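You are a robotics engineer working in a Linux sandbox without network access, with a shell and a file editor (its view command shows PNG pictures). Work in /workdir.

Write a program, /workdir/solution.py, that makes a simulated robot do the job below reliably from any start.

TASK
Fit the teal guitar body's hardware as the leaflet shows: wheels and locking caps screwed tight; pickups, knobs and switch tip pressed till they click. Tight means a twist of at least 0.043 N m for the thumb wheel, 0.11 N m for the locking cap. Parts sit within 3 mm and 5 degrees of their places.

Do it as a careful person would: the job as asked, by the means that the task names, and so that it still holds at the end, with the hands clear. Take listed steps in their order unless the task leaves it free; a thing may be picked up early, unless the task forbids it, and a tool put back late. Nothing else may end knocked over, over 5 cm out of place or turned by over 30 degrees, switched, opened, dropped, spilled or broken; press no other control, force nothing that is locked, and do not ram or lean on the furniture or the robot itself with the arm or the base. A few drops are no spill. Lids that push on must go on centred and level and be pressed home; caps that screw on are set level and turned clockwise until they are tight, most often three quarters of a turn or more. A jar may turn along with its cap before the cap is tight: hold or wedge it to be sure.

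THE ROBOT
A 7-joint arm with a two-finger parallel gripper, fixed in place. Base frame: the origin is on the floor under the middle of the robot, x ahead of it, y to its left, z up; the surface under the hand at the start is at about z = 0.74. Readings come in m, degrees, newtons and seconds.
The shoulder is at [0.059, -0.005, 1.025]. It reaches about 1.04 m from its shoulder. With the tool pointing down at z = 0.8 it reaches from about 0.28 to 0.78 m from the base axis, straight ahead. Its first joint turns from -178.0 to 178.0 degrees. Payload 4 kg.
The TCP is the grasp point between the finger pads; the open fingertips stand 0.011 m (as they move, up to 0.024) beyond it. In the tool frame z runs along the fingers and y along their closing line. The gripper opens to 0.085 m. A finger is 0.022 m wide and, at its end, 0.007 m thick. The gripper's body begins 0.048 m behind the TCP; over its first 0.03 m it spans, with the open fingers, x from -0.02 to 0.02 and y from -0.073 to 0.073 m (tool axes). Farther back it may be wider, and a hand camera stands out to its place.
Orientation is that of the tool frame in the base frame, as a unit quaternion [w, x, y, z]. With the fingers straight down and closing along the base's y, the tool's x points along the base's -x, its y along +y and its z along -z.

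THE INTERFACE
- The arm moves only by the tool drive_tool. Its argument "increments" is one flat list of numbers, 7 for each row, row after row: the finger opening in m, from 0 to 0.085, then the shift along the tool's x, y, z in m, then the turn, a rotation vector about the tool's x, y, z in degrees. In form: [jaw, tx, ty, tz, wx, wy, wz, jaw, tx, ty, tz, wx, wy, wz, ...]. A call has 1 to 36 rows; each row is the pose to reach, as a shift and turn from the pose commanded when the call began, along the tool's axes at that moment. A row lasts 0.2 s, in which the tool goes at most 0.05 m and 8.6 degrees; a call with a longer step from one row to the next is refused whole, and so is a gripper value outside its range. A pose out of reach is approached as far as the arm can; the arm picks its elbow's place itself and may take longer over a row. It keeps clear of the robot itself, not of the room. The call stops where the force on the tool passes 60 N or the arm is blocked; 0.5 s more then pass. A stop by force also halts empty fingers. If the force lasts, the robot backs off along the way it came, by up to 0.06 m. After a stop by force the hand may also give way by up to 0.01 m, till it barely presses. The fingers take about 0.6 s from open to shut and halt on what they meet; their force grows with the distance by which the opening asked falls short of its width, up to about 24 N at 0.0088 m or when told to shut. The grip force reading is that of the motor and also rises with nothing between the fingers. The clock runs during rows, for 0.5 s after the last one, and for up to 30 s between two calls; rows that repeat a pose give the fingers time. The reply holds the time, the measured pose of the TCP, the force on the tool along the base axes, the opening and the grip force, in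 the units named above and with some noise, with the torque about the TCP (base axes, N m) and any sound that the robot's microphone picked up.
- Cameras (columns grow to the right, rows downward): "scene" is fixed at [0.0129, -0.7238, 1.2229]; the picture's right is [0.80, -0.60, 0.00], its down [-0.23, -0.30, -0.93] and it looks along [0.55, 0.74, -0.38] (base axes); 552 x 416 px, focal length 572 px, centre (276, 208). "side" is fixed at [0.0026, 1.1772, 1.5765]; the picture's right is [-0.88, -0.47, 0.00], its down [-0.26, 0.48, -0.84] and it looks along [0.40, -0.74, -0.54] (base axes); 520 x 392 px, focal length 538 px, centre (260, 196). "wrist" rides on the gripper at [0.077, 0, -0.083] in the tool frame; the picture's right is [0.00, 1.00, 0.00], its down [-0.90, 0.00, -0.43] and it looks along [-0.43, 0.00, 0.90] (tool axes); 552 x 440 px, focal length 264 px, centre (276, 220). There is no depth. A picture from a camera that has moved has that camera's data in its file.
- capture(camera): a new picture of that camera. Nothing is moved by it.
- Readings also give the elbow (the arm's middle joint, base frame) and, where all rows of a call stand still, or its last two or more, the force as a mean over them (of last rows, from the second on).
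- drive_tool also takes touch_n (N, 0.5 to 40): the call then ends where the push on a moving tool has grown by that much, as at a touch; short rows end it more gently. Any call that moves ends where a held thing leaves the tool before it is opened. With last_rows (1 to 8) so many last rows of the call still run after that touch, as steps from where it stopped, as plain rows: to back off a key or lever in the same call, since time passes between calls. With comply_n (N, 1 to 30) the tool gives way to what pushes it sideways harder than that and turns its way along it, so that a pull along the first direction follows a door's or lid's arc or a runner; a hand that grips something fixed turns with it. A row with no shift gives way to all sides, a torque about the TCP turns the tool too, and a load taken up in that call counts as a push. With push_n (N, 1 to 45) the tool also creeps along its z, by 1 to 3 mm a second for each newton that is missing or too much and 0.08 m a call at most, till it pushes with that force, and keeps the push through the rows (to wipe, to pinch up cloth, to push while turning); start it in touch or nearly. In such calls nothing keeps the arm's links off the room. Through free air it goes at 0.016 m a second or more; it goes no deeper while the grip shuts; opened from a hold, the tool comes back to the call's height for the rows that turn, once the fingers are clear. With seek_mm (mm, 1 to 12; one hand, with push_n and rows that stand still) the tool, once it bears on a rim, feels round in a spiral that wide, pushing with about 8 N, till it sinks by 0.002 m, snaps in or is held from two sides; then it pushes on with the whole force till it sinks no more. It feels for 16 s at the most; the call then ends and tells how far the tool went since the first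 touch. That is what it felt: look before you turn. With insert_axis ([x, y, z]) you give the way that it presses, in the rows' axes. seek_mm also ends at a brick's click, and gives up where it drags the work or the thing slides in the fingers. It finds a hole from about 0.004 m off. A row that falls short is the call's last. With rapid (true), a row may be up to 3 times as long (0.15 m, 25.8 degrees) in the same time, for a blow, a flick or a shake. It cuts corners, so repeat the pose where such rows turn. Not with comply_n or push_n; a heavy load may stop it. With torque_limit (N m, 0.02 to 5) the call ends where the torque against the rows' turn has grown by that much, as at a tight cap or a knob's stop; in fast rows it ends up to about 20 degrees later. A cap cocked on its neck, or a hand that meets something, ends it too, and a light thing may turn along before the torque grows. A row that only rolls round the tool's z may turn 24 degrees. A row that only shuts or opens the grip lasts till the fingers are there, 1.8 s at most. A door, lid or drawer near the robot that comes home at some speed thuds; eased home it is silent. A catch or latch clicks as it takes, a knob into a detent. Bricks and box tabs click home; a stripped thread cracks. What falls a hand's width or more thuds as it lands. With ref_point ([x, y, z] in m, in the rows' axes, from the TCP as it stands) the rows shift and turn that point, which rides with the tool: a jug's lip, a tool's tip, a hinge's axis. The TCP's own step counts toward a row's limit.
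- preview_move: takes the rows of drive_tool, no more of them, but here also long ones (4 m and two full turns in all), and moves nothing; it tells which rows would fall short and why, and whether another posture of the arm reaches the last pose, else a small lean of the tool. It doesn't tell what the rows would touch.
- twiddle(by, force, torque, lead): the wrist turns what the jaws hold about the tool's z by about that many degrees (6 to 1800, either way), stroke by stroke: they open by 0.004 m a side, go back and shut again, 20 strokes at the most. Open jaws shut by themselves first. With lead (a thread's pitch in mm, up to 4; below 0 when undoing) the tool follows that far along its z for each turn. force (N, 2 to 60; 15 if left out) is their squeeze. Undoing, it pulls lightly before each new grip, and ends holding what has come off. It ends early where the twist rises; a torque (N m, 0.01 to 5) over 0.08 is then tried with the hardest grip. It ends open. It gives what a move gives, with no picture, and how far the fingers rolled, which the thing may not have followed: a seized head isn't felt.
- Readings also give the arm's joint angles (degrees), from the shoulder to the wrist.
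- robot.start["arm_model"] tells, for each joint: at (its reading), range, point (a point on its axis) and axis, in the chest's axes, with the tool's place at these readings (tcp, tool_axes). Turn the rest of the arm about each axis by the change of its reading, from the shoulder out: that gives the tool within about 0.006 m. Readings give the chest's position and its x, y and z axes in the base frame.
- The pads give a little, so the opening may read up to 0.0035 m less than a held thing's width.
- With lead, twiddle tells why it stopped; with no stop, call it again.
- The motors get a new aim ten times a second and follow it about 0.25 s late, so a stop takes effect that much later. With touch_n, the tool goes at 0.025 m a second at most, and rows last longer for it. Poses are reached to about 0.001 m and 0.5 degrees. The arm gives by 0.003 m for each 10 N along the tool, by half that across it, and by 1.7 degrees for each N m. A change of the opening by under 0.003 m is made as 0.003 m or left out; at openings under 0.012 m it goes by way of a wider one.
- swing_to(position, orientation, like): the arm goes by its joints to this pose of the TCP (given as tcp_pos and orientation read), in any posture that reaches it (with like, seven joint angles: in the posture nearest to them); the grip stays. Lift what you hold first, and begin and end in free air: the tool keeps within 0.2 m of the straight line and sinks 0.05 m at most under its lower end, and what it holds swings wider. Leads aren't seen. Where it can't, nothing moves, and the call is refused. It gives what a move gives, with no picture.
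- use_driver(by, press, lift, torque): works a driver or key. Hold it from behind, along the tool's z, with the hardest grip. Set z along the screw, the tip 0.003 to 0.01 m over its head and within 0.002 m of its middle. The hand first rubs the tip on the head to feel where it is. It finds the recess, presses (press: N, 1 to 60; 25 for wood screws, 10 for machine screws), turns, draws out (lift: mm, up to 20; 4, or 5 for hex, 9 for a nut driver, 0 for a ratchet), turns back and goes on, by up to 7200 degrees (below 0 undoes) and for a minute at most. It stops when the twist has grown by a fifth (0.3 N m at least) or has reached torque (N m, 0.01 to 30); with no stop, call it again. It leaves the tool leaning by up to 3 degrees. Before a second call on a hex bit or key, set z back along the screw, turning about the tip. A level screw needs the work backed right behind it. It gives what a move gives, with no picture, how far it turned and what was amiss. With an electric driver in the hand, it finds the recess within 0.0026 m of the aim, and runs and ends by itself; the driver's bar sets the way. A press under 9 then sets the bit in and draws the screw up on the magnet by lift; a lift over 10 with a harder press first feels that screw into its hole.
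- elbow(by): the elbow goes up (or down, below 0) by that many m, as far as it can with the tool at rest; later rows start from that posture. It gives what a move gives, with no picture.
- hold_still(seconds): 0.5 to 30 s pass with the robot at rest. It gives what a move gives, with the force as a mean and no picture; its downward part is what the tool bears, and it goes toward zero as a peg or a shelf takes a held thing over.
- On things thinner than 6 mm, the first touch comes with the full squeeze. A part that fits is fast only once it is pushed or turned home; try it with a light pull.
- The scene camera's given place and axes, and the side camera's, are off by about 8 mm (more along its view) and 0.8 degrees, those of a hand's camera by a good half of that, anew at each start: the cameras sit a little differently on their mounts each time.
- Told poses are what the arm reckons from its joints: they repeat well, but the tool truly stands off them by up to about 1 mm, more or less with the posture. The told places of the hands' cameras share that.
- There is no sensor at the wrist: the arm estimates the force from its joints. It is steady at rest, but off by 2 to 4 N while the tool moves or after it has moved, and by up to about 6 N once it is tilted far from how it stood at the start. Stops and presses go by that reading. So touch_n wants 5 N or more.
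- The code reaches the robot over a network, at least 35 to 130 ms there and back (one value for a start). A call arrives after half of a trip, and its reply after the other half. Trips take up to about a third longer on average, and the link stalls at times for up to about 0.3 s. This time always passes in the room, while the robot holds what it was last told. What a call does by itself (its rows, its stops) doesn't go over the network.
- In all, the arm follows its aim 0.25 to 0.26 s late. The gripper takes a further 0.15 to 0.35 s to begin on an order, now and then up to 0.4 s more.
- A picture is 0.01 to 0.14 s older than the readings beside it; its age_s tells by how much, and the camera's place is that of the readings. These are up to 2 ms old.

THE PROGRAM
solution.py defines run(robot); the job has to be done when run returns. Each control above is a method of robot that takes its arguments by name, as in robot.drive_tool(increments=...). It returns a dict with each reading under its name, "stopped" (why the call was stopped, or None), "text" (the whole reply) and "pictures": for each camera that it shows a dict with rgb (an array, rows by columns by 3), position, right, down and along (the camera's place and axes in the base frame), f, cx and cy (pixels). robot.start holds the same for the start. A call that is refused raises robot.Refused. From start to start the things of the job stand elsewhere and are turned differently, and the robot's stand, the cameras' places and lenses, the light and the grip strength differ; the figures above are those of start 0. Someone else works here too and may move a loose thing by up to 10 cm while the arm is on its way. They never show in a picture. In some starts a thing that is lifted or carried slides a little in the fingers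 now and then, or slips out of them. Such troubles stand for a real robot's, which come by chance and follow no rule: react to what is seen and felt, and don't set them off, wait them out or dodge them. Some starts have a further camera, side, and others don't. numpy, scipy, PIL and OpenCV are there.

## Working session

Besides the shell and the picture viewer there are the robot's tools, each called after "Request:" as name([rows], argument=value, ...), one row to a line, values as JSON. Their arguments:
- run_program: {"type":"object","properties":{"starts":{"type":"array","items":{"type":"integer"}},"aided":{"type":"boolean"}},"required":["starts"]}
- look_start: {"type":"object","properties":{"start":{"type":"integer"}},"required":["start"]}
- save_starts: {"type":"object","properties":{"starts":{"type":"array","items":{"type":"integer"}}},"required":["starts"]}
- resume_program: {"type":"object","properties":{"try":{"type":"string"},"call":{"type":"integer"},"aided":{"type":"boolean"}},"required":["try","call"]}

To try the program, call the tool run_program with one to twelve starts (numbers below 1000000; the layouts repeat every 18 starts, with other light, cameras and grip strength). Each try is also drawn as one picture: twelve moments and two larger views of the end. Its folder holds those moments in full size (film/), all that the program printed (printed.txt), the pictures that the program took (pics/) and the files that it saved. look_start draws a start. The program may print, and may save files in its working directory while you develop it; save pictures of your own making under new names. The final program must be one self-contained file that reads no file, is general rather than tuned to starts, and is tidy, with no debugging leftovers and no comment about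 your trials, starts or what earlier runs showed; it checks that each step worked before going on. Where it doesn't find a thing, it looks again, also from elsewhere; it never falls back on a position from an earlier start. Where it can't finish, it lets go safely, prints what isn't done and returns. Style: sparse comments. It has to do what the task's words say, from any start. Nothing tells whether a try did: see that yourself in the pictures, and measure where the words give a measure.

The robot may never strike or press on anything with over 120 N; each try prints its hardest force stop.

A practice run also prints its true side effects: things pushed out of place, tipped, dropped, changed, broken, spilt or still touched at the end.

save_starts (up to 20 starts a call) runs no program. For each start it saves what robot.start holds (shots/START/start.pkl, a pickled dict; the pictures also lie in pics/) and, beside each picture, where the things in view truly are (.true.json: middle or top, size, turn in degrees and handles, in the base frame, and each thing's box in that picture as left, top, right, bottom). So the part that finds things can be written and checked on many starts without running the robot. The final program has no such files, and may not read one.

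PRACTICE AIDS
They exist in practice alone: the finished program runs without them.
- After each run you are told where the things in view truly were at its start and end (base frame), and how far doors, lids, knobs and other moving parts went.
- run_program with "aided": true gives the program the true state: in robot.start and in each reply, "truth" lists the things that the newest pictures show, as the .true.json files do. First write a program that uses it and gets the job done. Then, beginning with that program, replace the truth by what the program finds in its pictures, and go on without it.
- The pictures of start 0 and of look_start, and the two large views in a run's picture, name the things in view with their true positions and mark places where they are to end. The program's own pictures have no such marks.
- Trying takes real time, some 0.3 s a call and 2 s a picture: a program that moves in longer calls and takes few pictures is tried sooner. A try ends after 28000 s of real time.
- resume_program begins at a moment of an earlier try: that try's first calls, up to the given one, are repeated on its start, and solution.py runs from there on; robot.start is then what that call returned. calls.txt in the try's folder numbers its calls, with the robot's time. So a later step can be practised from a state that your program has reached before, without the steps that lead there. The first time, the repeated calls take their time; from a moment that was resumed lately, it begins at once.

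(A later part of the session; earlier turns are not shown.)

View /workdir/v/scene0.png

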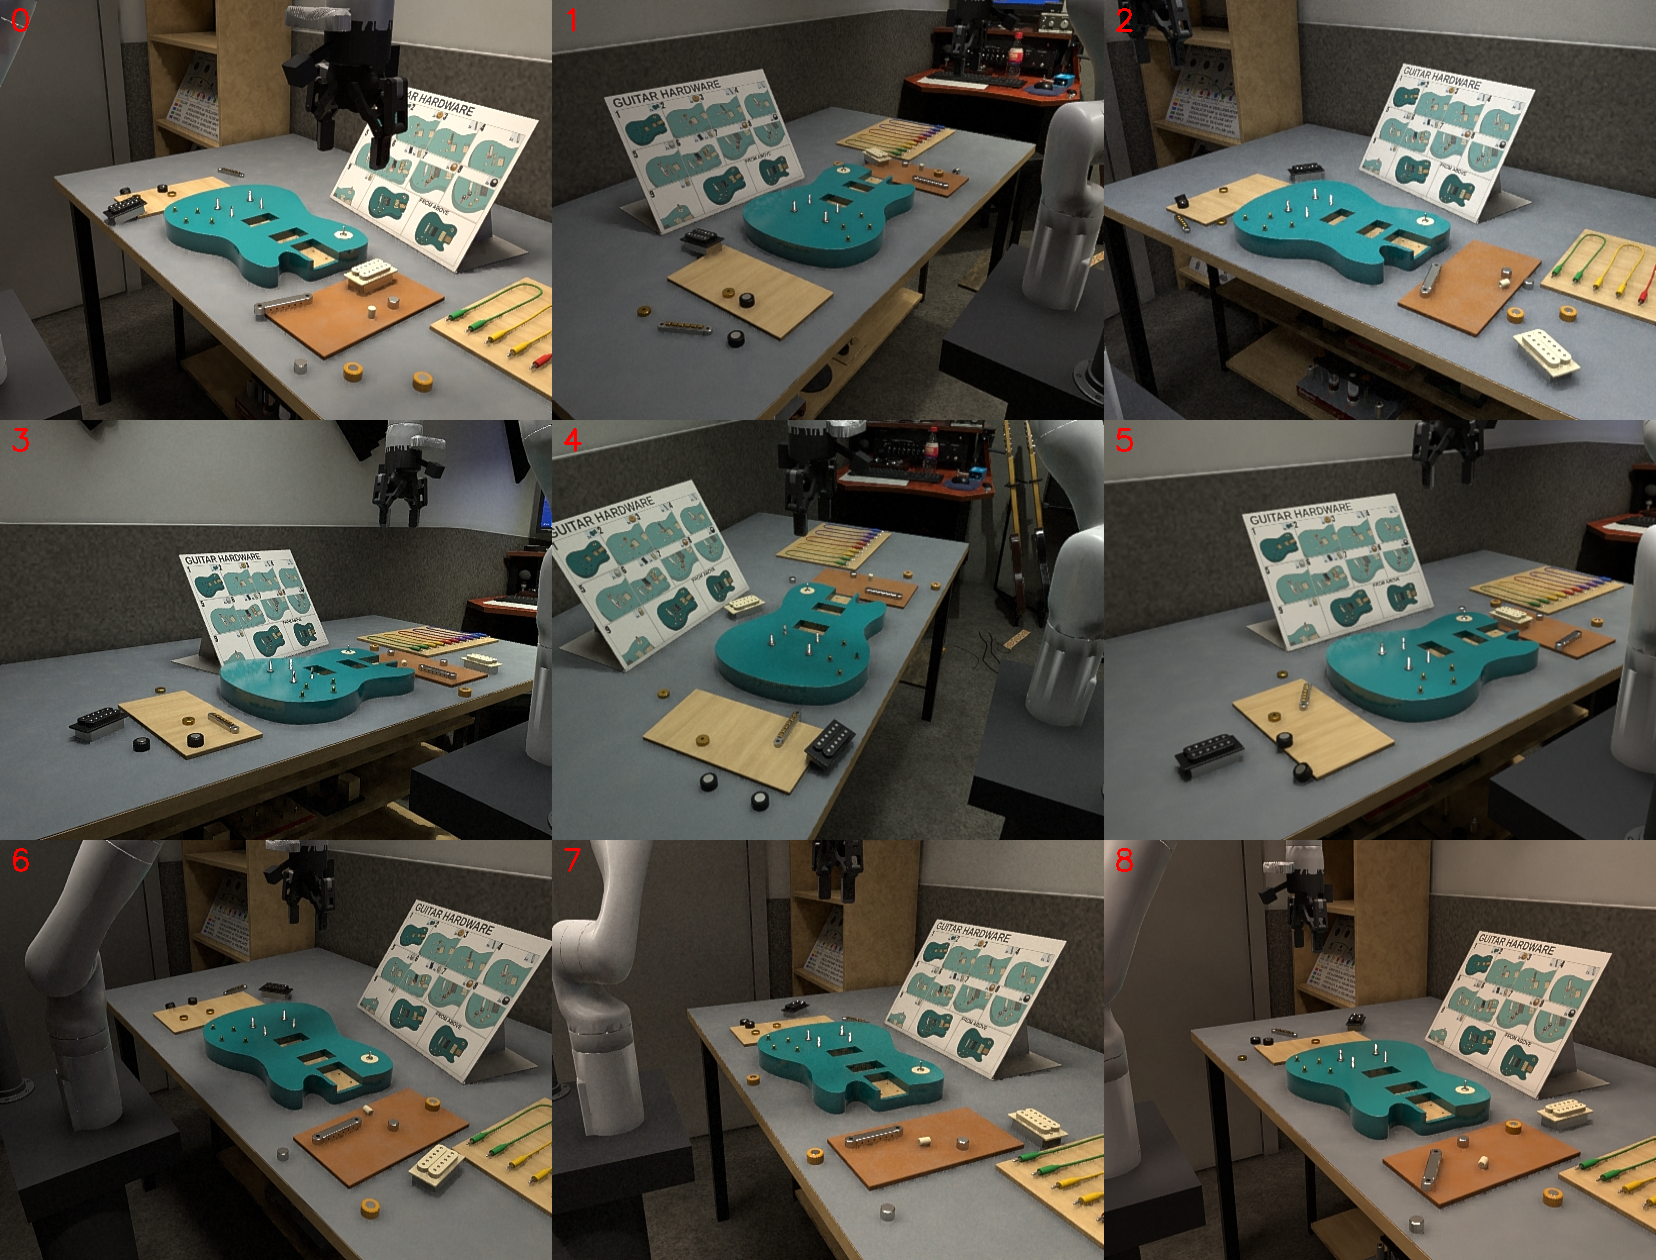

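View /workdir/v/scene1.png

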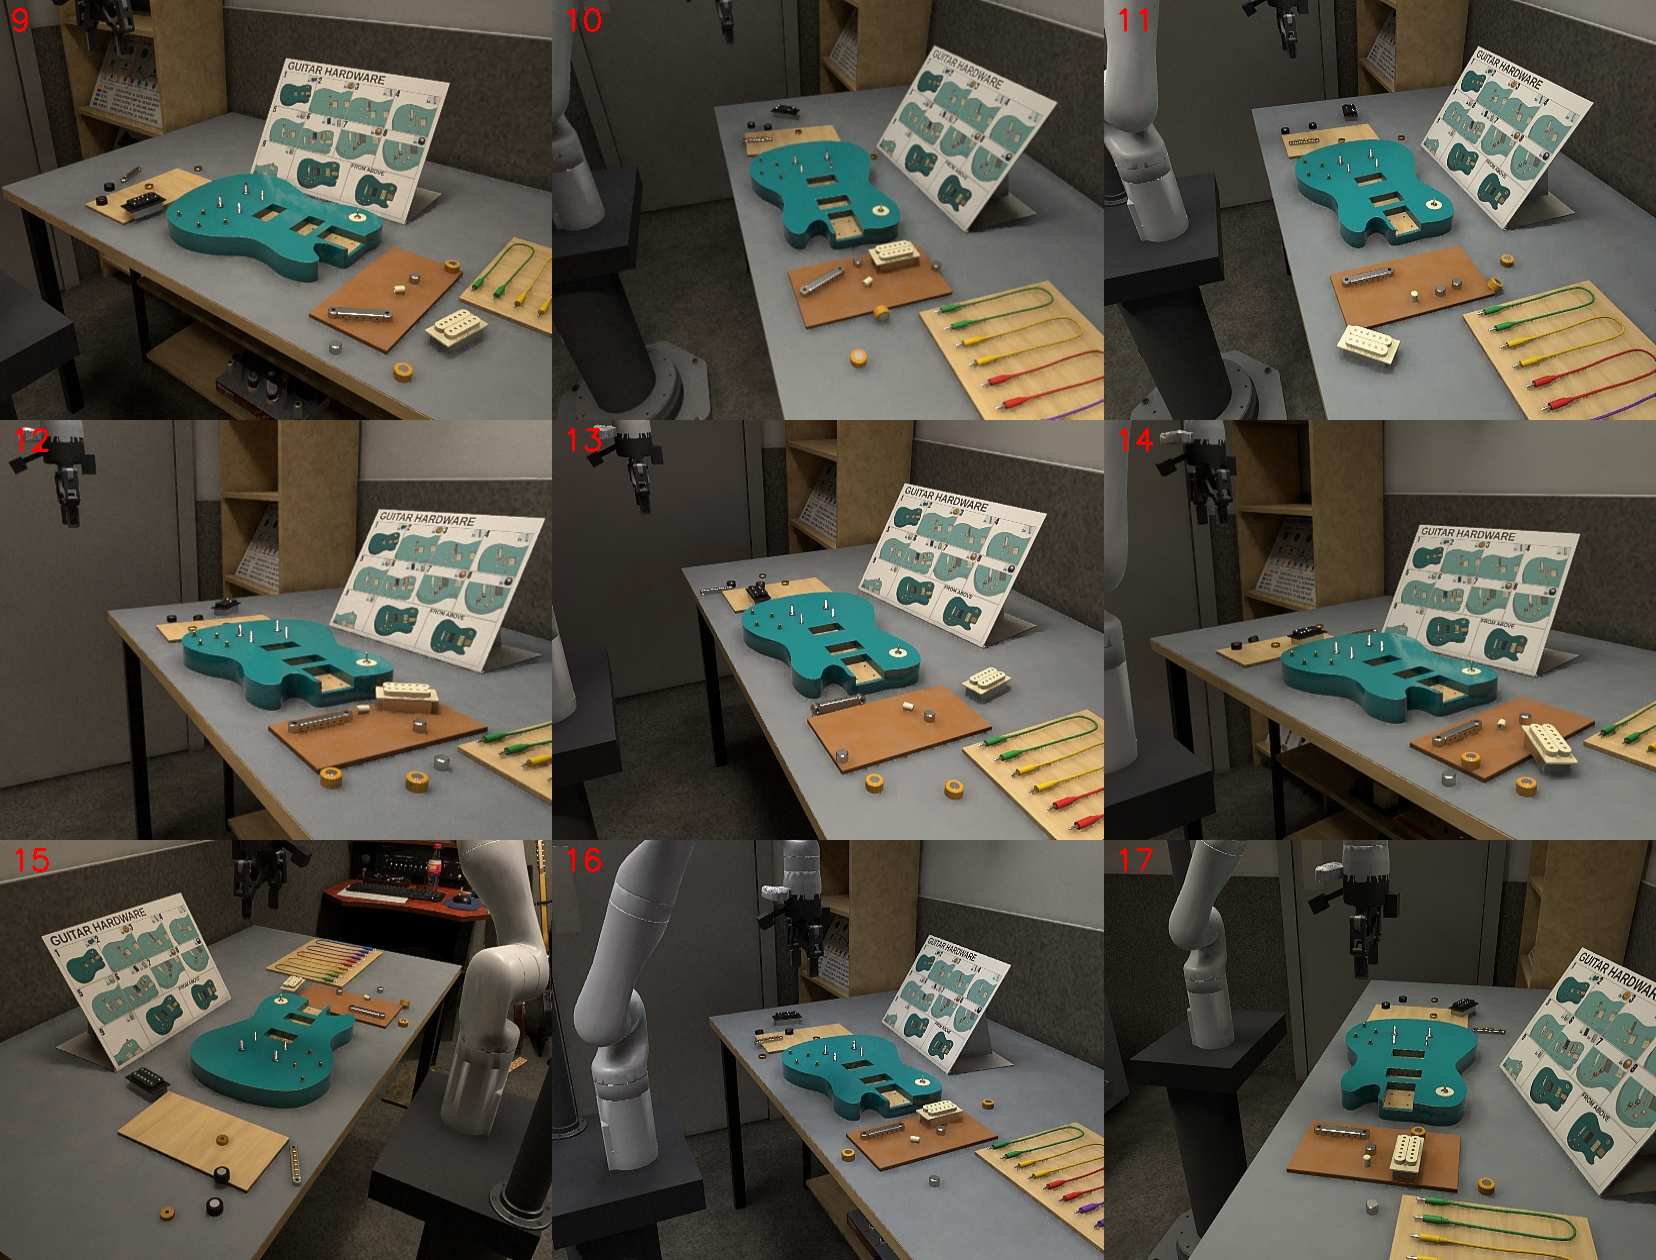

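View /workdir/v/wrist0.png

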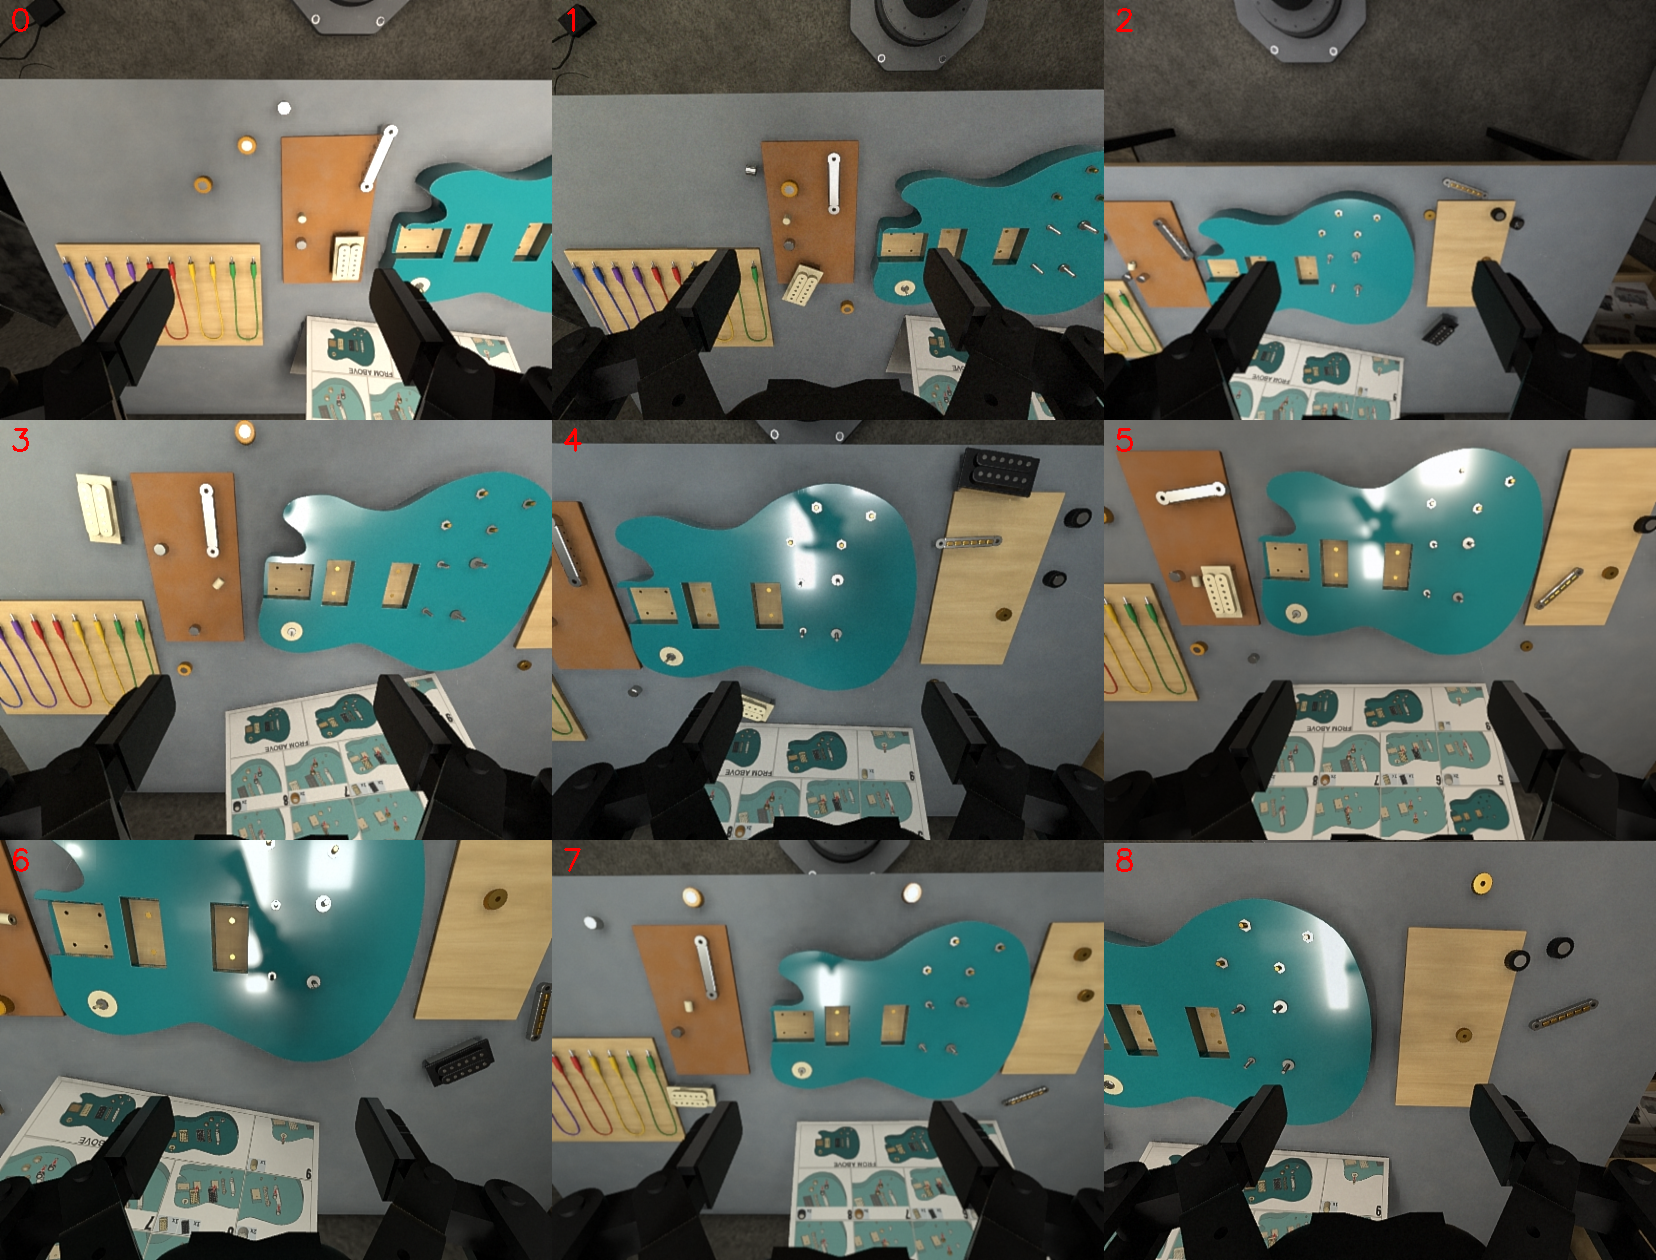

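View /workdir/v/wrist1.png

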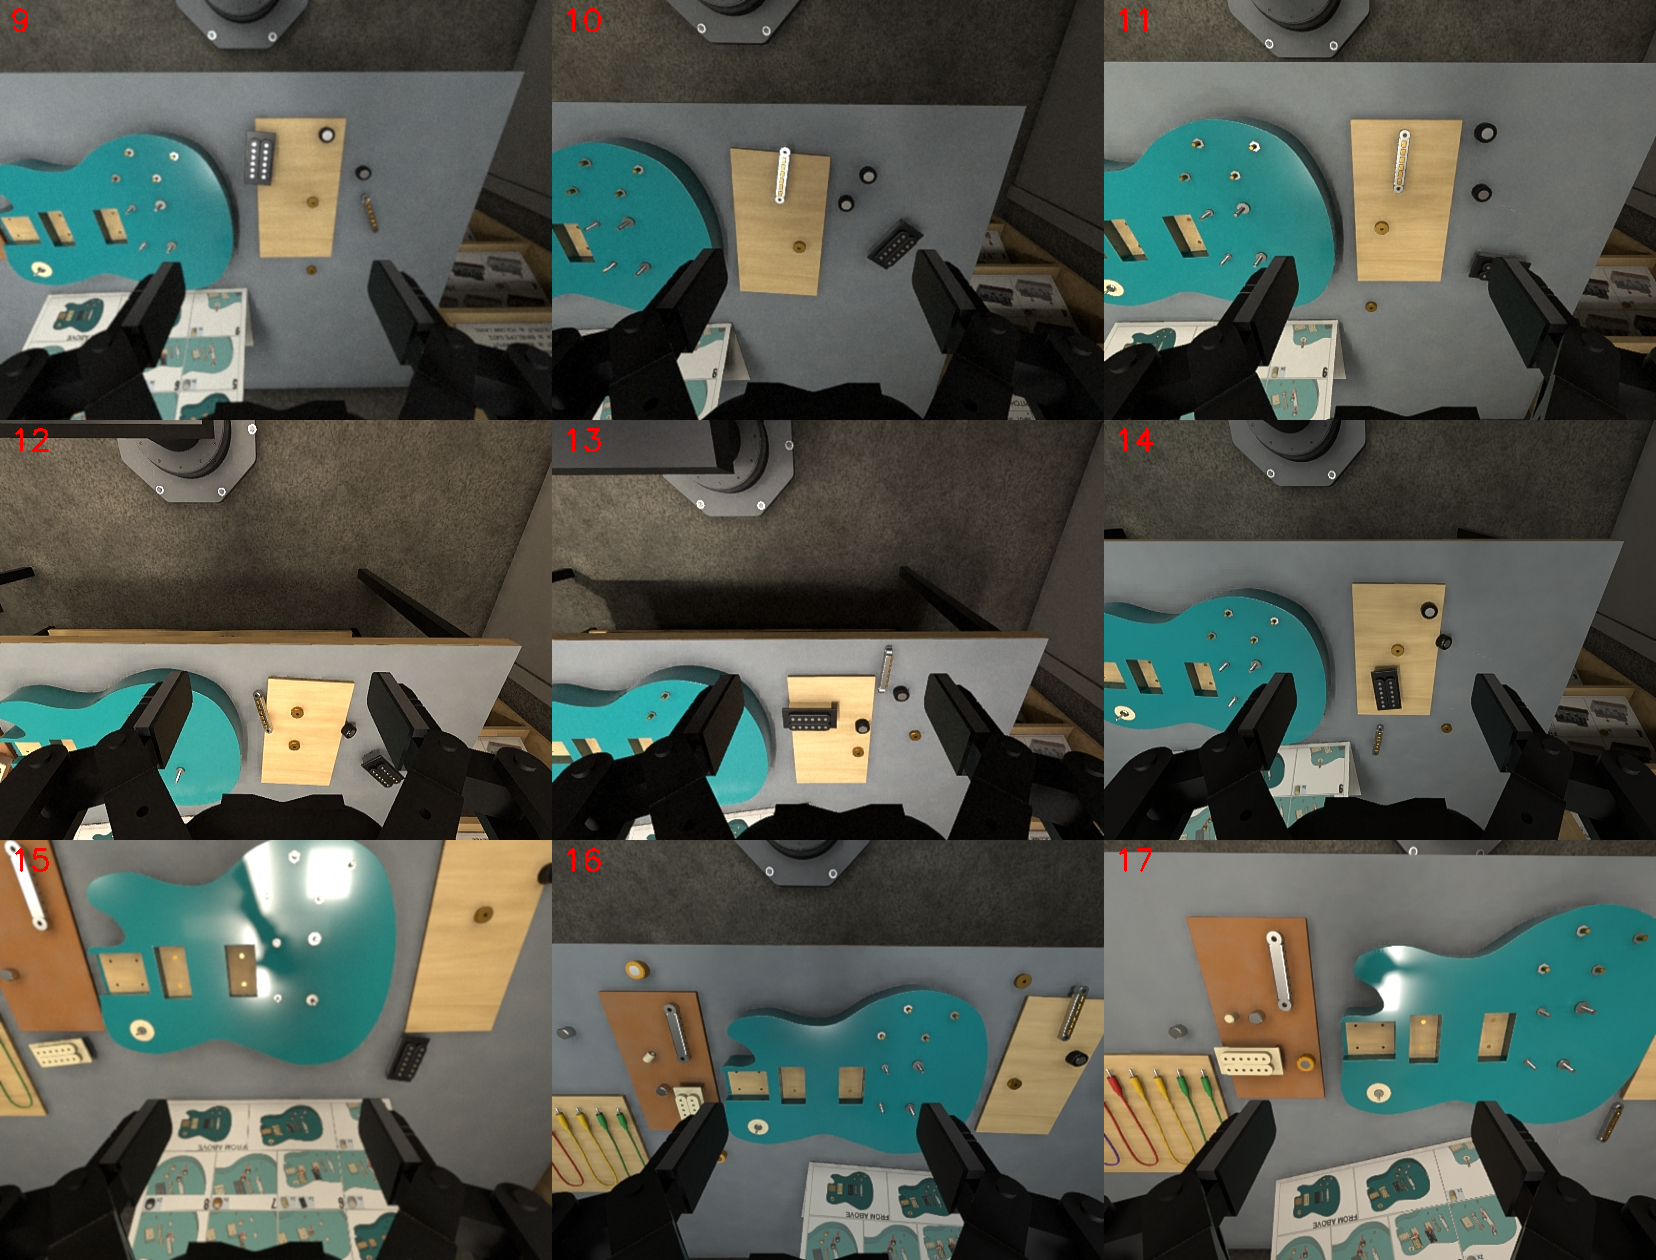

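```bash
cd /workdir; cat > tab.py <<'E'
import json,pickle,numpy as np
from scipy.spatial.transform import Rotation as R
rows={}
for s in range(18):
    T={}
    for c in ['scene','wrist','side']:
        try: j=json.load(open(f'shots/{s}/pics/000_{c}.true.json'))
        except: continue
        for t in j['things']:
            T[(t['name'],tuple(t['centre']))]=t
    for (n,c),t in T.items(): rows.setdefault(n,[]).append((s,t))
    d=pickle.load(open(f'shots/{s}/start.pkl','rb'))
    q=d['orientation'];Rm=R.from_quat([*q[1:],q[0]]).as_matrix();p=d['pictures']['wrist']
    print(s,d['tcp_pos'],d['arm_model']['point'][1],d['chest position'],np.round(Rm.T@(p['position']-d['tcp_pos']),3),np.round(Rm.T@p['along'],3),p['f'],p['rgb'].shape)
for n,r in rows.items():
    if n in('green mini plug',) or 'plug' in n: continue
    print(n,r[0][1]['size'])
    print('; '.join(f"{s}:{t['centre'][0]:.2f},{t['centre'][1]:.2f},{t['centre'][2]:.3f} y{t['yaw']:.0f}"+(f" T{t['tilt']}" if t['tilt'] else '') for s,t in r))
E
python3 tab.py
```

```text
0 [0.4837, -0.2467, 1.041] [0.0592, -0.0053, 0.0] [-0.0001, -0.0001, 1.0248] [ 0.078  0.    -0.083] [-0.43   0.002  0.903] 264.1 (440, 552, 3)
1 [0.3662, -0.2963, 1.0416] [0.0564, -0.004, 0.0] [0.0001, -0.0001, 1.0249] [ 0.077 -0.001 -0.083] [-0.429 -0.001  0.903] 264.1 (440, 552, 3)
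2 [0.3959, 0.2692, 1.1016] [0.0631, -0.0044, 0.0] [0.0, 0.0, 1.0247] [ 0.076 -0.    -0.083] [-0.429  0.002  0.903] 264.1 (440, 552, 3)
3 [0.4769, -0.098, 1.085] [0.0609, -0.0053, 0.0] [0.0, 0.0, 1.0247] [ 0.077 -0.    -0.083] [-0.43   0.001  0.903] 264.1 (440, 552, 3)
4 [0.4993, 0.0673, 1.0397] [0.0573, -0.0047, 0.0] [0.0, 0.0001, 1.0249] [ 0.076  0.001 -0.083] [-0.431  0.001  0.902] 264.1 (440, 552, 3)
5 [0.4597, 0.0157, 1.0928] [0.0561, -0.0037, 0.0] [-0.0, 0.0002, 1.0248] [ 0.077 -0.    -0.083] [-0.431 -0.001  0.902] 264.1 (440, 552, 3)
6 [0.542, 0.029, 1.0081] [0.0576, -0.0048, 0.0] [0.0, 0.0001, 1.025] [ 0.078  0.001 -0.083] [-0.431 -0.002  0.902] 264.1 (440, 552, 3)
7 [0.4436, -0.0486, 1.1001] [0.0641, -0.0034, 0.0] [-0.0002, -0.0, 1.0249] [ 0.078  0.    -0.083] [-0.431  0.001  0.902] 264.1 (440, 552, 3)
8 [0.5039, 0.2444, 1.0024] [0.0614, -0.0052, 0.0] [-0.0001, 0.0001, 1.0249] [ 0.077 -0.    -0.083] [-0.43  -0.     0.903] 264.1 (440, 552, 3)
9 [0.4479, 0.1036, 1.0899] [0.0573, -0.0047, 0.0] [-0.0001, 0.0003, 1.0248] [ 0.078 -0.    -0.083] [-0.43  -0.001  0.903] 264.1 (440, 552, 3)
10 [0.4503, 0.3043, 1.0289] [0.063, -0.0045, 0.0] [-0.0, 0.0002, 1.0248] [ 0.076  0.    -0.083] [-0.433  0.     0.902] 264.1 (440, 552, 3)
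11 [0.3968, 0.2691, 1.0129] [0.0625, -0.0048, 0.0] [-0.0, -0.0001, 1.0246] [ 0.077  0.    -0.083] [-0.43  -0.001  0.903] 264.1 (440, 552, 3)
12 [0.329, 0.2988, 1.0023] [0.0636, -0.004, 0.0] [-0.0, -0.0, 1.0249] [ 0.077 -0.001 -0.083] [-0.429 -0.     0.903] 264.1 (440, 552, 3)
13 [0.2905, 0.3433, 1.0044] [0.0644, -0.003, 0.0] [0.0001, 0.0, 1.025] [ 0.077 -0.    -0.083] [-0.429 -0.     0.903] 264.1 (440, 552, 3)
14 [0.38, 0.2833, 1.0416] [0.0631, -0.0044, 0.0] [0.0, -0.0, 1.0247] [ 0.077  0.    -0.083] [-0.43   0.     0.903] 264.1 (440, 552, 3)
15 [0.5012, 0.0132, 1.0663] [0.0569, -0.0044, 0.0] [0.0, 0.0001, 1.0249] [ 0.076 -0.    -0.083] [-0.428  0.     0.904] 264.1 (440, 552, 3)
16 [0.453, 0.0804, 1.0463] [0.0571, -0.0045, 0.0] [-0.0, -0.0, 1.0247] [ 0.078  0.001 -0.083] [-0.431  0.     0.902] 264.1 (440, 552, 3)
17 [0.4968, -0.2209, 1.0183] [0.0596, -0.0054, 0.0] [0.0002, 0.0, 1.0247] [ 0.077 -0.    -0.083] [-0.429 -0.001  0.903] 264.1 (440, 552, 3)
guitar body [0.412, 0.308, 0.066]
0:0.62,0.14,0.773 y-89; 1:0.52,-0.02,0.773 y-90; 2:0.64,0.13,0.773 y-90; 3:0.51,0.08,0.773 y-93; 4:0.54,-0.02,0.773 y-90; 5:0.46,0.03,0.773 y-93; 6:0.47,-0.02,0.773 y-93; 7:0.51,0.05,0.773 y-90; 8:0.55,0.03,0.773 y-92; 9:0.58,-0.17,0.773 y-87; 10:0.59,-0.07,0.773 y-90; 11:0.52,-0.01,0.773 y-85; 12:0.64,0.03,0.773 y-90; 13:0.59,0.03,0.773 y-90; 14:0.56,-0.02,0.773 y-93; 15:0.47,-0.03,0.773 y-89; 16:0.60,0.12,0.773 y-90; 17:0.55,-0.07,0.773 y-88
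saddle bridge [0.014, 0.088, 0.013]
0:0.79,0.52,0.746 y-160; 1:0.49,0.43,0.746 y118; 2:0.48,0.42,0.746 y-20; 3:0.44,0.36,0.755 y-89; 4:0.46,0.25,0.755 y-177; 5:0.51,0.30,0.755 y-127; 6:0.57,0.40,0.746 y-77; 7:0.69,0.34,0.746 y28; 8:0.54,0.49,0.746 y25; 9:0.58,0.28,0.746 y113; 10:0.49,0.24,0.755 y81; 11:0.41,0.29,0.755 y-94; 12:0.57,0.27,0.754 y-72 T24; 13:0.45,0.43,0.747 y85 T90; 14:0.75,0.27,0.746 y82; 15:0.27,0.27,0.746 y33; 16:0.49,0.45,0.755 y93; 17:0.73,0.18,0.746 y91
stop tailpiece [0.018, 0.1, 0.012]
0:0.50,-0.10,0.755 y76; 1:0.42,-0.29,0.755 y-90; 2:0.59,-0.12,0.755 y-73; 3:0.42,-0.19,0.755 y-90; 4:0.47,-0.29,0.755 y-90; 5:0.36,-0.25,0.755 y-172; 6:0.37,-0.29,0.755 y-90; 7:0.42,-0.24,0.755 y-90; 8:0.45,-0.28,0.755 y136; 9:0.45,-0.47,0.755 y34; 10:0.51,-0.36,0.755 y-67; 11:0.42,-0.29,0.755 y-90; 12:0.57,-0.24,0.755 y-90; 13:0.52,-0.19,0.749 y-92 T90; 14:0.47,-0.29,0.755 y-90; 15:0.37,-0.29,0.755 y-90; 16:0.52,-0.14,0.755 y-90; 17:0.47,-0.34,0.755 y-90
thumb wheel [0.02, 0.021, 0.008]
0:0.50,0.47,0.753 y-49; 0:0.57,0.44,0.753 y-68; 1:0.58,0.44,0.744 y164; 1:0.50,0.34,0.753 y-109; 2:0.54,0.36,0.744 y-160; 2:0.64,0.48,0.753 y-173; 3:0.68,0.37,0.744 y-117; 3:0.48,0.41,0.753 y-128; 4:0.71,0.26,0.744 y-99; 4:0.57,0.33,0.753 y-90; 5:0.62,0.28,0.744 y26; 5:0.48,0.37,0.753 y-90; 6:0.36,0.28,0.753 y54; 6:0.43,0.28,0.753 y-101; 7:0.40,0.33,0.753 y64; 7:0.47,0.36,0.753 y-119; 8:0.38,0.36,0.744 y-73; 8:0.57,0.36,0.753 y-148; 9:0.72,0.18,0.744 y-117; 9:0.55,0.17,0.753 y76; 10:0.78,0.07,0.744 y-116; 10:0.62,0.26,0.753 y-141; 11:0.69,0.25,0.744 y-104; 11:0.52,0.27,0.753 y124; 12:0.57,0.33,0.753 y118; 12:0.65,0.33,0.753 y76; 13:0.60,0.50,0.744 y15; 13:0.63,0.39,0.753 y28; 14:0.71,0.41,0.744 y27; 14:0.52,0.31,0.753 y104; 15:0.39,0.46,0.744 y-117; 15:0.40,0.29,0.753 y-4; 16:0.44,0.36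,0.744 y-18; 16:0.61,0.40,0.753 y-13; 17:0.57,0.39,0.744 y-87; 17:0.58,0.24,0.753 y-54
locking cap [0.018, 0.018, 0.014]
0:0.64,-0.20,0.756 y-89; 0:0.43,-0.23,0.747 y-97; 1:0.53,-0.36,0.756 y-90; 1:0.40,-0.41,0.749 y-7 T88; 2:0.68,-0.21,0.756 y-90; 2:0.69,-0.25,0.747 y-55; 3:0.46,-0.27,0.756 y71; 3:0.60,-0.24,0.756 y-176; 4:0.58,-0.36,0.756 y-90; 4:0.73,-0.28,0.747 y-128; 5:0.48,-0.32,0.756 y-90; 5:0.65,-0.23,0.747 y-122; 6:0.46,-0.33,0.756 y-178; 6:0.27,-0.28,0.747 y-18; 7:0.53,-0.32,0.756 y-90; 7:0.35,-0.40,0.747 y-132; 8:0.54,-0.24,0.756 y79; 8:0.36,-0.36,0.747 y125; 9:0.59,-0.49,0.756 y13; 9:0.37,-0.48,0.747 y-91; 10:0.59,-0.33,0.756 y150; 10:0.73,-0.38,0.756 y88; 11:0.53,-0.36,0.756 y-90; 11:0.57,-0.36,0.756 y77; 12:0.68,-0.32,0.756 y-90; 12:0.65,-0.40,0.747 y84; 13:0.64,-0.29,0.756 y-106; 13:0.47,-0.32,0.756 y149; 14:0.59,-0.33,0.756 y-120; 14:0.38,-0.36,0.747 y-149; 15:0.48,-0.36,0.756 y-90; 15:0.40,-0.46,0.747 y83; 16:0.63,-0.19,0.756 y-116; 16:0.53,-0.32,0.747 y121; 17:0.53,-0.38,0.756 y169; 17:0.56,-0.50,0.747 y-15
guitar pickup [0.044, 0.088, 0.031]
0:0.66,-0.13,0.764 y-89; 0:0.44,0.39,0.761 y90 T11; 1:0.61,-0.35,0.764 y-115; 1:0.66,0.25,0.760 y88 T8; 2:0.51,-0.34,0.755 y-32; 2:0.85,0.41,0.755 y59; 3:0.41,-0.34,0.755 y85; 3:0.55,0.53,0.755 y24; 4:0.75,-0.08,0.755 y-26; 4:0.38,0.26,0.760 y-8 T15; 5:0.51,-0.24,0.764 y-90; 5:0.44,0.50,0.755 y178; 6:0.44,-0.44,0.755 y101; 6:0.64,0.30,0.755 y32; 7:0.67,-0.32,0.755 y177; 7:0.57,0.48,0.755 y128; 8:0.75,-0.25,0.755 y86; 8:0.73,0.46,0.755 y143; 9:0.51,-0.60,0.755 y73; 9:0.47,0.08,0.764 y84; 10:0.66,-0.34,0.764 y-90; 10:0.61,0.42,0.755 y-126; 11:0.38,-0.44,0.755 y50; 11:0.59,0.45,0.755 y170; 12:0.72,-0.24,0.764 y56; 12:0.72,0.50,0.755 y131; 13:0.80,-0.24,0.755 y104; 13:0.53,0.31,0.764 y180; 14:0.52,-0.41,0.762 y148 T10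; 14:0.60,0.29,0.764 y97; 15:0.61,-0.33,0.755 y7; 15:0.63,0.24,0.755 y81; 16:0.66,-0.14,0.764 y-90; 16:0.60,0.60,0.755 y83; 17:0.60,-0.40,0.764 y180; 17:0.66,0.29,0.764 y-31
volume knob [0.025, 0.025, 0.014]
0:0.54,-0.35,0.747 y-132; 0:0.48,-0.28,0.747 y62; 1:0.43,-0.36,0.756 y171; 1:0.69,-0.27,0.747 y-51; 2:0.64,-0.34,0.747 y24; 2:0.59,-0.27,0.747 y89; 3:0.31,-0.14,0.747 y-24; 3:0.69,-0.27,0.747 y155; 4:0.45,-0.45,0.747 y28; 4:0.36,-0.41,0.747 y-51; 5:0.39,-0.40,0.747 y-38; 5:0.63,-0.33,0.747 y178; 6:0.30,-0.44,0.747 y-49; 6:0.56,-0.33,0.756 y106; 7:0.32,-0.24,0.747 y-93; 7:0.32,0.06,0.747 y43; 8:0.64,-0.24,0.756 y17; 8:0.55,-0.41,0.747 y41; 9:0.39,-0.58,0.747 y-45; 9:0.67,-0.53,0.756 y108; 10:0.58,-0.46,0.752 y175 T86; 10:0.52,-0.53,0.747 y112; 11:0.69,-0.33,0.747 y-2; 11:0.64,-0.38,0.753 y54 T33; 12:0.51,-0.37,0.747 y-24; 12:0.59,-0.42,0.747 y8; 13:0.58,-0.44,0.747 y-174; 13:0.49,-0.38,0.747 y130; 14:0.42,-0.36,0.756 y8; 14:0.43,-0.44,0.747 y-11; 15:0.31,-0.40,0.752 y-30 T29; 15:0.28,-0.30,0.747 y21; 16:0.80,-0.13,0.747 y-10; 16:0.43,-0.18,0.747 y-107; 17:0.72,-0.43,0.747 y164; 17:0.60,-0.32,0.756 y-65
tone knob [0.025, 0.025, 0.014]
0:0.57,0.48,0.756 y-170; 0:0.49,0.52,0.753 y-97 T37; 1:0.46,0.34,0.756 y-90; 1:0.41,0.40,0.747 y171; 2:0.56,0.53,0.752 y-5 T26; 2:0.53,0.48,0.756 y-90; 3:0.45,0.50,0.747 y89; 3:0.40,0.44,0.756 y-89; 4:0.43,0.39,0.747 y142; 4:0.51,0.40,0.747 y-88; 5:0.41,0.40,0.756 y-142; 5:0.33,0.41,0.752 y3 T26; 6:0.42,0.36,0.756 y-30; 6:0.36,0.37,0.753 y88 T37; 7:0.41,0.45,0.747 y62; 7:0.41,0.39,0.756 y11; 8:0.45,0.46,0.747 y145; 8:0.47,0.41,0.756 y-179; 9:0.50,0.25,0.747 y-14; 9:0.43,0.18,0.756 y-90; 10:0.49,0.37,0.747 y-175; 10:0.54,0.34,0.747 y163; 11:0.38,0.40,0.747 y0; 11:0.46,0.41,0.747 y27; 12:0.62,0.42,0.752 y-35 T30; 12:0.56,0.47,0.747 y-9; 13:0.56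,0.40,0.756 y-74; 13:0.49,0.46,0.747 y83; 14:0.51,0.38,0.753 y-98 T35; 14:0.45,0.35,0.756 y151; 15:0.33,0.41,0.747 y-6; 15:0.36,0.36,0.756 y159; 16:0.56,0.48,0.756 y-92; 16:0.48,0.52,0.752 y145 T29; 17:0.44,0.29,0.756 y9; 17:0.48,0.38,0.747 y112
switch tip [0.012, 0.012, 0.017]
0:0.59,-0.20,0.757 y-89; 1:0.48,-0.36,0.757 y-90; 2:0.65,-0.23,0.755 y155 T88; 3:0.52,-0.19,0.755 y-44 T88; 4:0.53,-0.36,0.757 y-90; 5:0.49,-0.29,0.755 y-5 T88; 6:0.45,-0.28,0.755 y83 T88; 7:0.48,-0.28,0.755 y-5 T88; 8:0.52,-0.30,0.755 y34 T88; 9:0.55,-0.49,0.755 y134 T88; 10:0.59,-0.38,0.755 y-154 T88; 11:0.48,-0.36,0.757 y-90; 12:0.65,-0.23,0.755 y-11 T88; 13:0.62,-0.25,0.755 y-50 T88; 14:0.54,-0.32,0.755 y-151 T88; 15:0.40,-0.37,0.755 y163 T88; 16:0.56,-0.20,0.755 y135 T88; 17:0.53,-0.41,0.757 y-90
brown hardware board [0.14, 0.27, 0.009]
0:0.60,-0.16,0.744 y-89; 1:0.49,-0.33,0.744 y-90; 3:0.49,-0.23,0.744 y-90; 7:0.49,-0.28,0.744 y-90; 16:0.59,-0.17,0.744 y-90; 17:0.54,-0.38,0.744 y-90
beige hardware board [0.14, 0.27, 0.009]
4:0.53,0.29,0.744 y-90; 6:0.44,0.29,0.744 y-90; 8:0.56,0.34,0.744 y-92; 9:0.54,0.14,0.744 y-90; 10:0.59,0.23,0.744 y-95; 11:0.49,0.29,0.744 y-90; 12:0.64,0.34,0.744 y-94; 13:0.59,0.34,0.744 y-90; 14:0.54,0.31,0.744 y-90; 15:0.45,0.30,0.744 y-89
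guitar leaflet [0.42, 0.193, 0.265]
5:0.81,0.01,0.873 y-89; 6:0.82,-0.12,0.873 y-103; 15:0.82,0.02,0.873 y-90
```

```bash
cd /workdir; cat > lib0.py <<'E'
import numpy as np, pickle, cv2
from scipy.spatial.transform import Rotation as Rot
DOWN=np.array([[-1.,0,0],[0,1,0],[0,0,-1]])
def qmat(q): return Rot.from_quat([q[1],q[2],q[3],q[0]]).as_matrix()
def rz(a): return Rot.from_euler('z',a,degrees=True).as_matrix()
def ry(a): return Rot.from_euler('y',a,degrees=True).as_matrix()
def rx(a): return Rot.from_euler('x',a,degrees=True).as_matrix()
class Arm:
    def __init__(s,robot):
        s.r=robot; s.take(robot.start); s.jaw=0.085; s.n=0
    def take(s,d):
        s.d=d; s.p=np.array(d['tcp_pos']); s.R=qmat(d['orientation']); return d
    def go(s,p,R=None,jaw=None,step=0.045,turn=8,**kw):
        R=s.R if R is None else R
        if jaw is not None: s.jaw=jaw
        for _ in range(5):
            t=s.R.T@(np.array(p)-s.p); w=np.degrees(Rot.from_matrix(s.R.T@R).as_rotvec())
            n=int(max(1,np.ceil(np.linalg.norm(t)/step),np.ceil(np.linalg.norm(w)/turn)))
            rows=[[s.jaw,*(t*i/n),*(w*i/n)] for i in range(1,min(n,36)+1)]
            s.take(s.r.drive_tool(increments=[float(x) for r in rows for x in r],**kw))
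            if n<=36 or s.d['stopped']: break
        return s.d
    def shot(s,name,cam='wrist'):
        d=s.r.capture(camera=cam)
        pickle.dump(d,open(f'{name}.pkl','wb'))
        return d
E
cat lib0.py > solution.py; cat >> solution.py <<'E'
def run(robot):
    a=Arm(robot)
    print(robot.start.get('truth'))
    R=ry(-38)@DOWN
    c=np.array([0.077,0,-0.083])
    n=np.array([-0.89,0,0.45]); up=np.array([0.45,0,0.89])
    mid=np.array([0.81-0.03,0.01,0.873])
    k=0
    a.go([0.5,0.01,1.05],R)
    print(a.d['text'], list(a.d['pictures']))
    a.go(mid+n*0.33-R@c,R); a.shot('leaf_all')
    for v in (0.06,0.0):
        for u in (0.14,0.047,-0.047,-0.14):
            cam=mid+up*(v-0.02)+np.array([0,u,0])+n*0.165
            d=a.go(cam-R@c,R); print(a.p,cam-R@c,d['stopped'],d['wrist_force'])
            a.shot(f'leaf{k}'); k+=1
    print(a.shot('x')['text'])
E
```

```text
(no output)
```

Request:
run_program(starts=[5], aided=true)

```text
start 5: the program ran to its end; ended at 17 s after 20 calls; force stops 0; side effects: none; picture: runs/002_start5/film.png
truly, at the start (base frame, m): guitar body middle [0.462, 0.032, 0.773], turned -93.0 degrees; saddle bridge middle [0.508, 0.298, 0.755], turned -127.0 degrees; stop tailpiece middle [0.362, -0.252, 0.755], turned -172.0 degrees; thumb wheel middle [0.625, 0.279, 0.744], turned 26.0 degrees; locking cap middle [0.483, -0.315, 0.756], turned -90.0 degrees; thumb wheel middle [0.48, 0.373, 0.753], turned -90.0 degrees; locking cap middle [0.65, -0.232, 0.747], turned -122.0 degrees; guitar pickup middle [0.508, -0.241, 0.764], turned -90.0 degrees; guitar pickup middle [0.442, 0.497, 0.755], turned 178.0 degrees; volume knob middle [0.389, -0.403, 0.747], turned -38.0 degrees; volume knob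 middle [0.626, -0.329, 0.747], turned 178.0 degrees; tone knob middle [0.406, 0.396, 0.756], turned -142.0 degrees; tone knob middle [0.326, 0.413, 0.752], turned 3.0 degrees; switch tip middle [0.491, -0.287, 0.755], turned -5.0 degrees; guitar leaflet middle [0.811, 0.008, 0.873], turned -89.0 degrees
truly, at the end (base frame, m): guitar body middle [0.462, 0.032, 0.773], turned -93.0 degrees; saddle bridge middle [0.508, 0.298, 0.755], turned -127.0 degrees; stop tailpiece middle [0.362, -0.252, 0.755], turned -172.0 degrees; thumb wheel middle [0.625, 0.279, 0.744], turned 26.0 degrees; locking cap middle [0.483, -0.315, 0.756], turned -90.0 degrees; thumb wheel middle [0.48, 0.373, 0.753], turned -90.0 degrees; locking cap middle [0.65, -0.232, 0.747], turned -122.0 degrees; guitar pickup middle [0.508, -0.241, 0.764], turned -90.0 degrees; guitar pickup middle [0.442, 0.497, 0.755], turned 178.0 degrees; volume knob middle [0.389, -0.403, 0.747], turned -38.0 degrees; volume knob middle [0.626, -0.329, 0.747], turned 178.0 degrees; tone knob middle [0.406, 0.396, 0.756], turned -142.0 degrees; tone knob middle [0.326, 0.413, 0.752], turned 3.0 degrees; guitar leaflet middle [0.811, 0.008, 0.873], turned -89.0 degrees; green synth cable middle [0.655, -0.4, 0.751]; green mini plug middle [0.544, -0.382, 0.754], turned -90.0 degrees
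ize': [0.02, 0.021, 0.008], 'yaw': -90.0, 'tilt': 0, 'foot_top_z': [0.749, 0.757]}, {'name': 'locking cap', 'centre': [0.65, -0.232, 0.747], 'size': [0.018, 0.018, 0.014], 'yaw': -122.0, 'tilt': 0, 'foot_top_z': [0.74, 0.754]}, {'name': 'guitar pickup', 'centre': [0.508, -0.241, 0.764], 'size': [0.044, 0.088, 0.031], 'yaw': -90.0, 'tilt': 0, 'foot_top_z': [0.749, 0.78]}, {'name': 'guitar pickup', 'centre': [0.442, 0.497, 0.755], 'size': [0.044, 0.088, 0.031], 'yaw': 178.0, 'tilt': 0, 'foot_top_z': [0.74, 0.771]}, {'name': 'volume knob', 'centre': [0.389, -0.403, 0.747], 'size': [0.025, 0.025, 0.014], 'yaw': -38.0, 'tilt': 0, 'foot_top_z': [0.74, 0.754]}, {'name': 'volume knob', 'centre': [0.626, -0.329, 0.747], 'size': [0.025, 0.025, 0.014], 'yaw': 178.0, 'tilt': 0, 'foot_top_z': [0.74, 0.754]}, {'name': 'tone knob', 'centre': [0.406, 0.396, 0.756], 'size': [0.025, 0.025, 0.014], 'yaw': -142.0, 'tilt': 0, 'foot_top_z': [0.749, 0.763]}, {'name': 'tone knob', 'centre': [0.326, 0.413, 0.752], 'size': [0.025, 0.025, 0.014], 'yaw': 3.0, 'tilt': 26, 'foot_top_z': [0.74, 0.764]}, {'name': 'switch tip', 'centre': [0.491, -0.287, 0.755], 'size': [0.012, 0.012, 0.017], 'yaw': -5.0, 'tilt': 88, 'foot_top_z': [0.749, 0.761]}, {'name': 'guitar leaflet', 'centre': [0.811, 0.008, 0.873], 'size': [0.42, 0.193, 0.265], 'yaw': -89.0, 'tilt': 0, 'foot_top_z': [0.74, 1.005]}]
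time: 1.6
tcp_pos: [0.5002, 0.0106, 1.0507]
orientation: [0.325, 0.0, 0.946, -0.001]
wrist_force: [-0.8, -0.2, -0.5]
moment: [0.23, -0.25, 0.07]
grip_width: 0.0851
grip_force: 0.1
joint angles: [-76.6, 27.8, -105.3, 120.5, 63.3, 45.3, 119.4]
elbow: [0.0911, -0.189, 1.3999]
joints allow a turn about the tool's z of: [350.0, -70.0]
chest position: [-0.0, 0.0002, 1.0248]
chest axes: [[1.0, 0.0, 0.0], [0.0, 1.0, 0.0], [0.0, 0.0, 1.0]] []
[0.7626 0.1496 0.9657] [0.76292673 0.15       0.96485104] None [-1.5, -0.3, -1.4]
[0.763  0.0573 0.9646] [0.76292673 0.057      0.96485104] None [-0.9, -1.5, -1.7]
[ 0.7629 -0.037   0.9646] [ 0.76292673 -0.037       0.96485104] None [-1.8, 0.1, -1.0]
[ 0.7631 -0.1298  0.9658] [ 0.76292673 -0.13        0.96485104] None [0.4, -0.4, -0.9]
[0.7371 0.1485 0.9111] [0.73592673 0.15       0.91145104] None [-1.4, -0.7, -1.0]
[0.7358 0.0583 0.9114] [0.73592673 0.057      0.91145104] None [-2.0, 0.1, -1.0]
[ 0.7362 -0.0366  0.9117] [ 0.73592673 -0.037       0.91145104] None [-0.7, -0.8, -1.0]
[ 0.7363 -0.1305  0.9116] [ 0.73592673 -0.13        0.91145104] None [-1.4, -0.6, -0.6]
taken
```

```bash
cd /workdir; ls runs/002_start5 runs/002_start5/*/; cat runs/002_start5/calls.txt | head -8; python3 -c "
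import pickle,cv2,numpy as np
ims=[]
for k in range(8):
    d=pickle.load(open(f'runs/002_start5/leaf{k}.pkl','rb'))
    ims.append(d['pictures']['wrist']['rgb'][::-1,::-1,::-1])
print(d.keys())
cv2.imwrite('v/leaf.png',np.vstack([np.hstack(ims[:4]),np.hstack(ims[4:])]))
d=pickle.load(open(f'runs/002_start5/leaf_all.pkl','rb'))
cv2.imwrite('v/leafall.png',cv2.resize(d['pictures']['wrist']['rgb'][::-1,::-1,::-1],None,fx=2.5,fy=2.5,interpolation=cv2.INTER_CUBIC))
"
```

```text
runs/002_start5:
calls.txt
film
film.png
leaf0.pkl
leaf1.pkl
leaf2.pkl
leaf3.pkl
leaf4.pkl
leaf5.pkl
leaf6.pkl
leaf7.pkl
leaf_all.pkl
pics
printed.txt
solution.py
x.pkl

runs/002_start5/film/:
00_0s.png
01_0s.png
02_5s.png
03_5s.png
04_5s.png
05_12s.png
06_12s.png
07_17s.png
08_17s.png
09_17s.png
10_17s.png
11_17s.png

runs/002_start5/pics/:
000_scene.json
000_scene.png
000_side.json
000_side.png
000_wrist.json
000_wrist.png
003_wrist.json
003_wrist.png
005_wrist.json
005_wrist.png
008_wrist.json
008_wrist.png
010_wrist.json
010_wrist.png
012_wrist.json
012_wrist.png
015_wrist.json
015_wrist.png
017_wrist.json
017_wrist.png
019_wrist.json
019_wrist.png
021_wrist.json
021_wrist.png
022_wrist.json
022_wrist.png
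1 1.6 s drive_tool
2 3.0 s drive_tool
3 3.1 s capture
4 4.9 s drive_tool
5 5.0 s capture
6 6.2 s drive_tool
7 6.3 s capture
8 7.5 s drive_tool
dict_keys(['stopped', 'text', 'taken', 'truth', 'pictures'])
```

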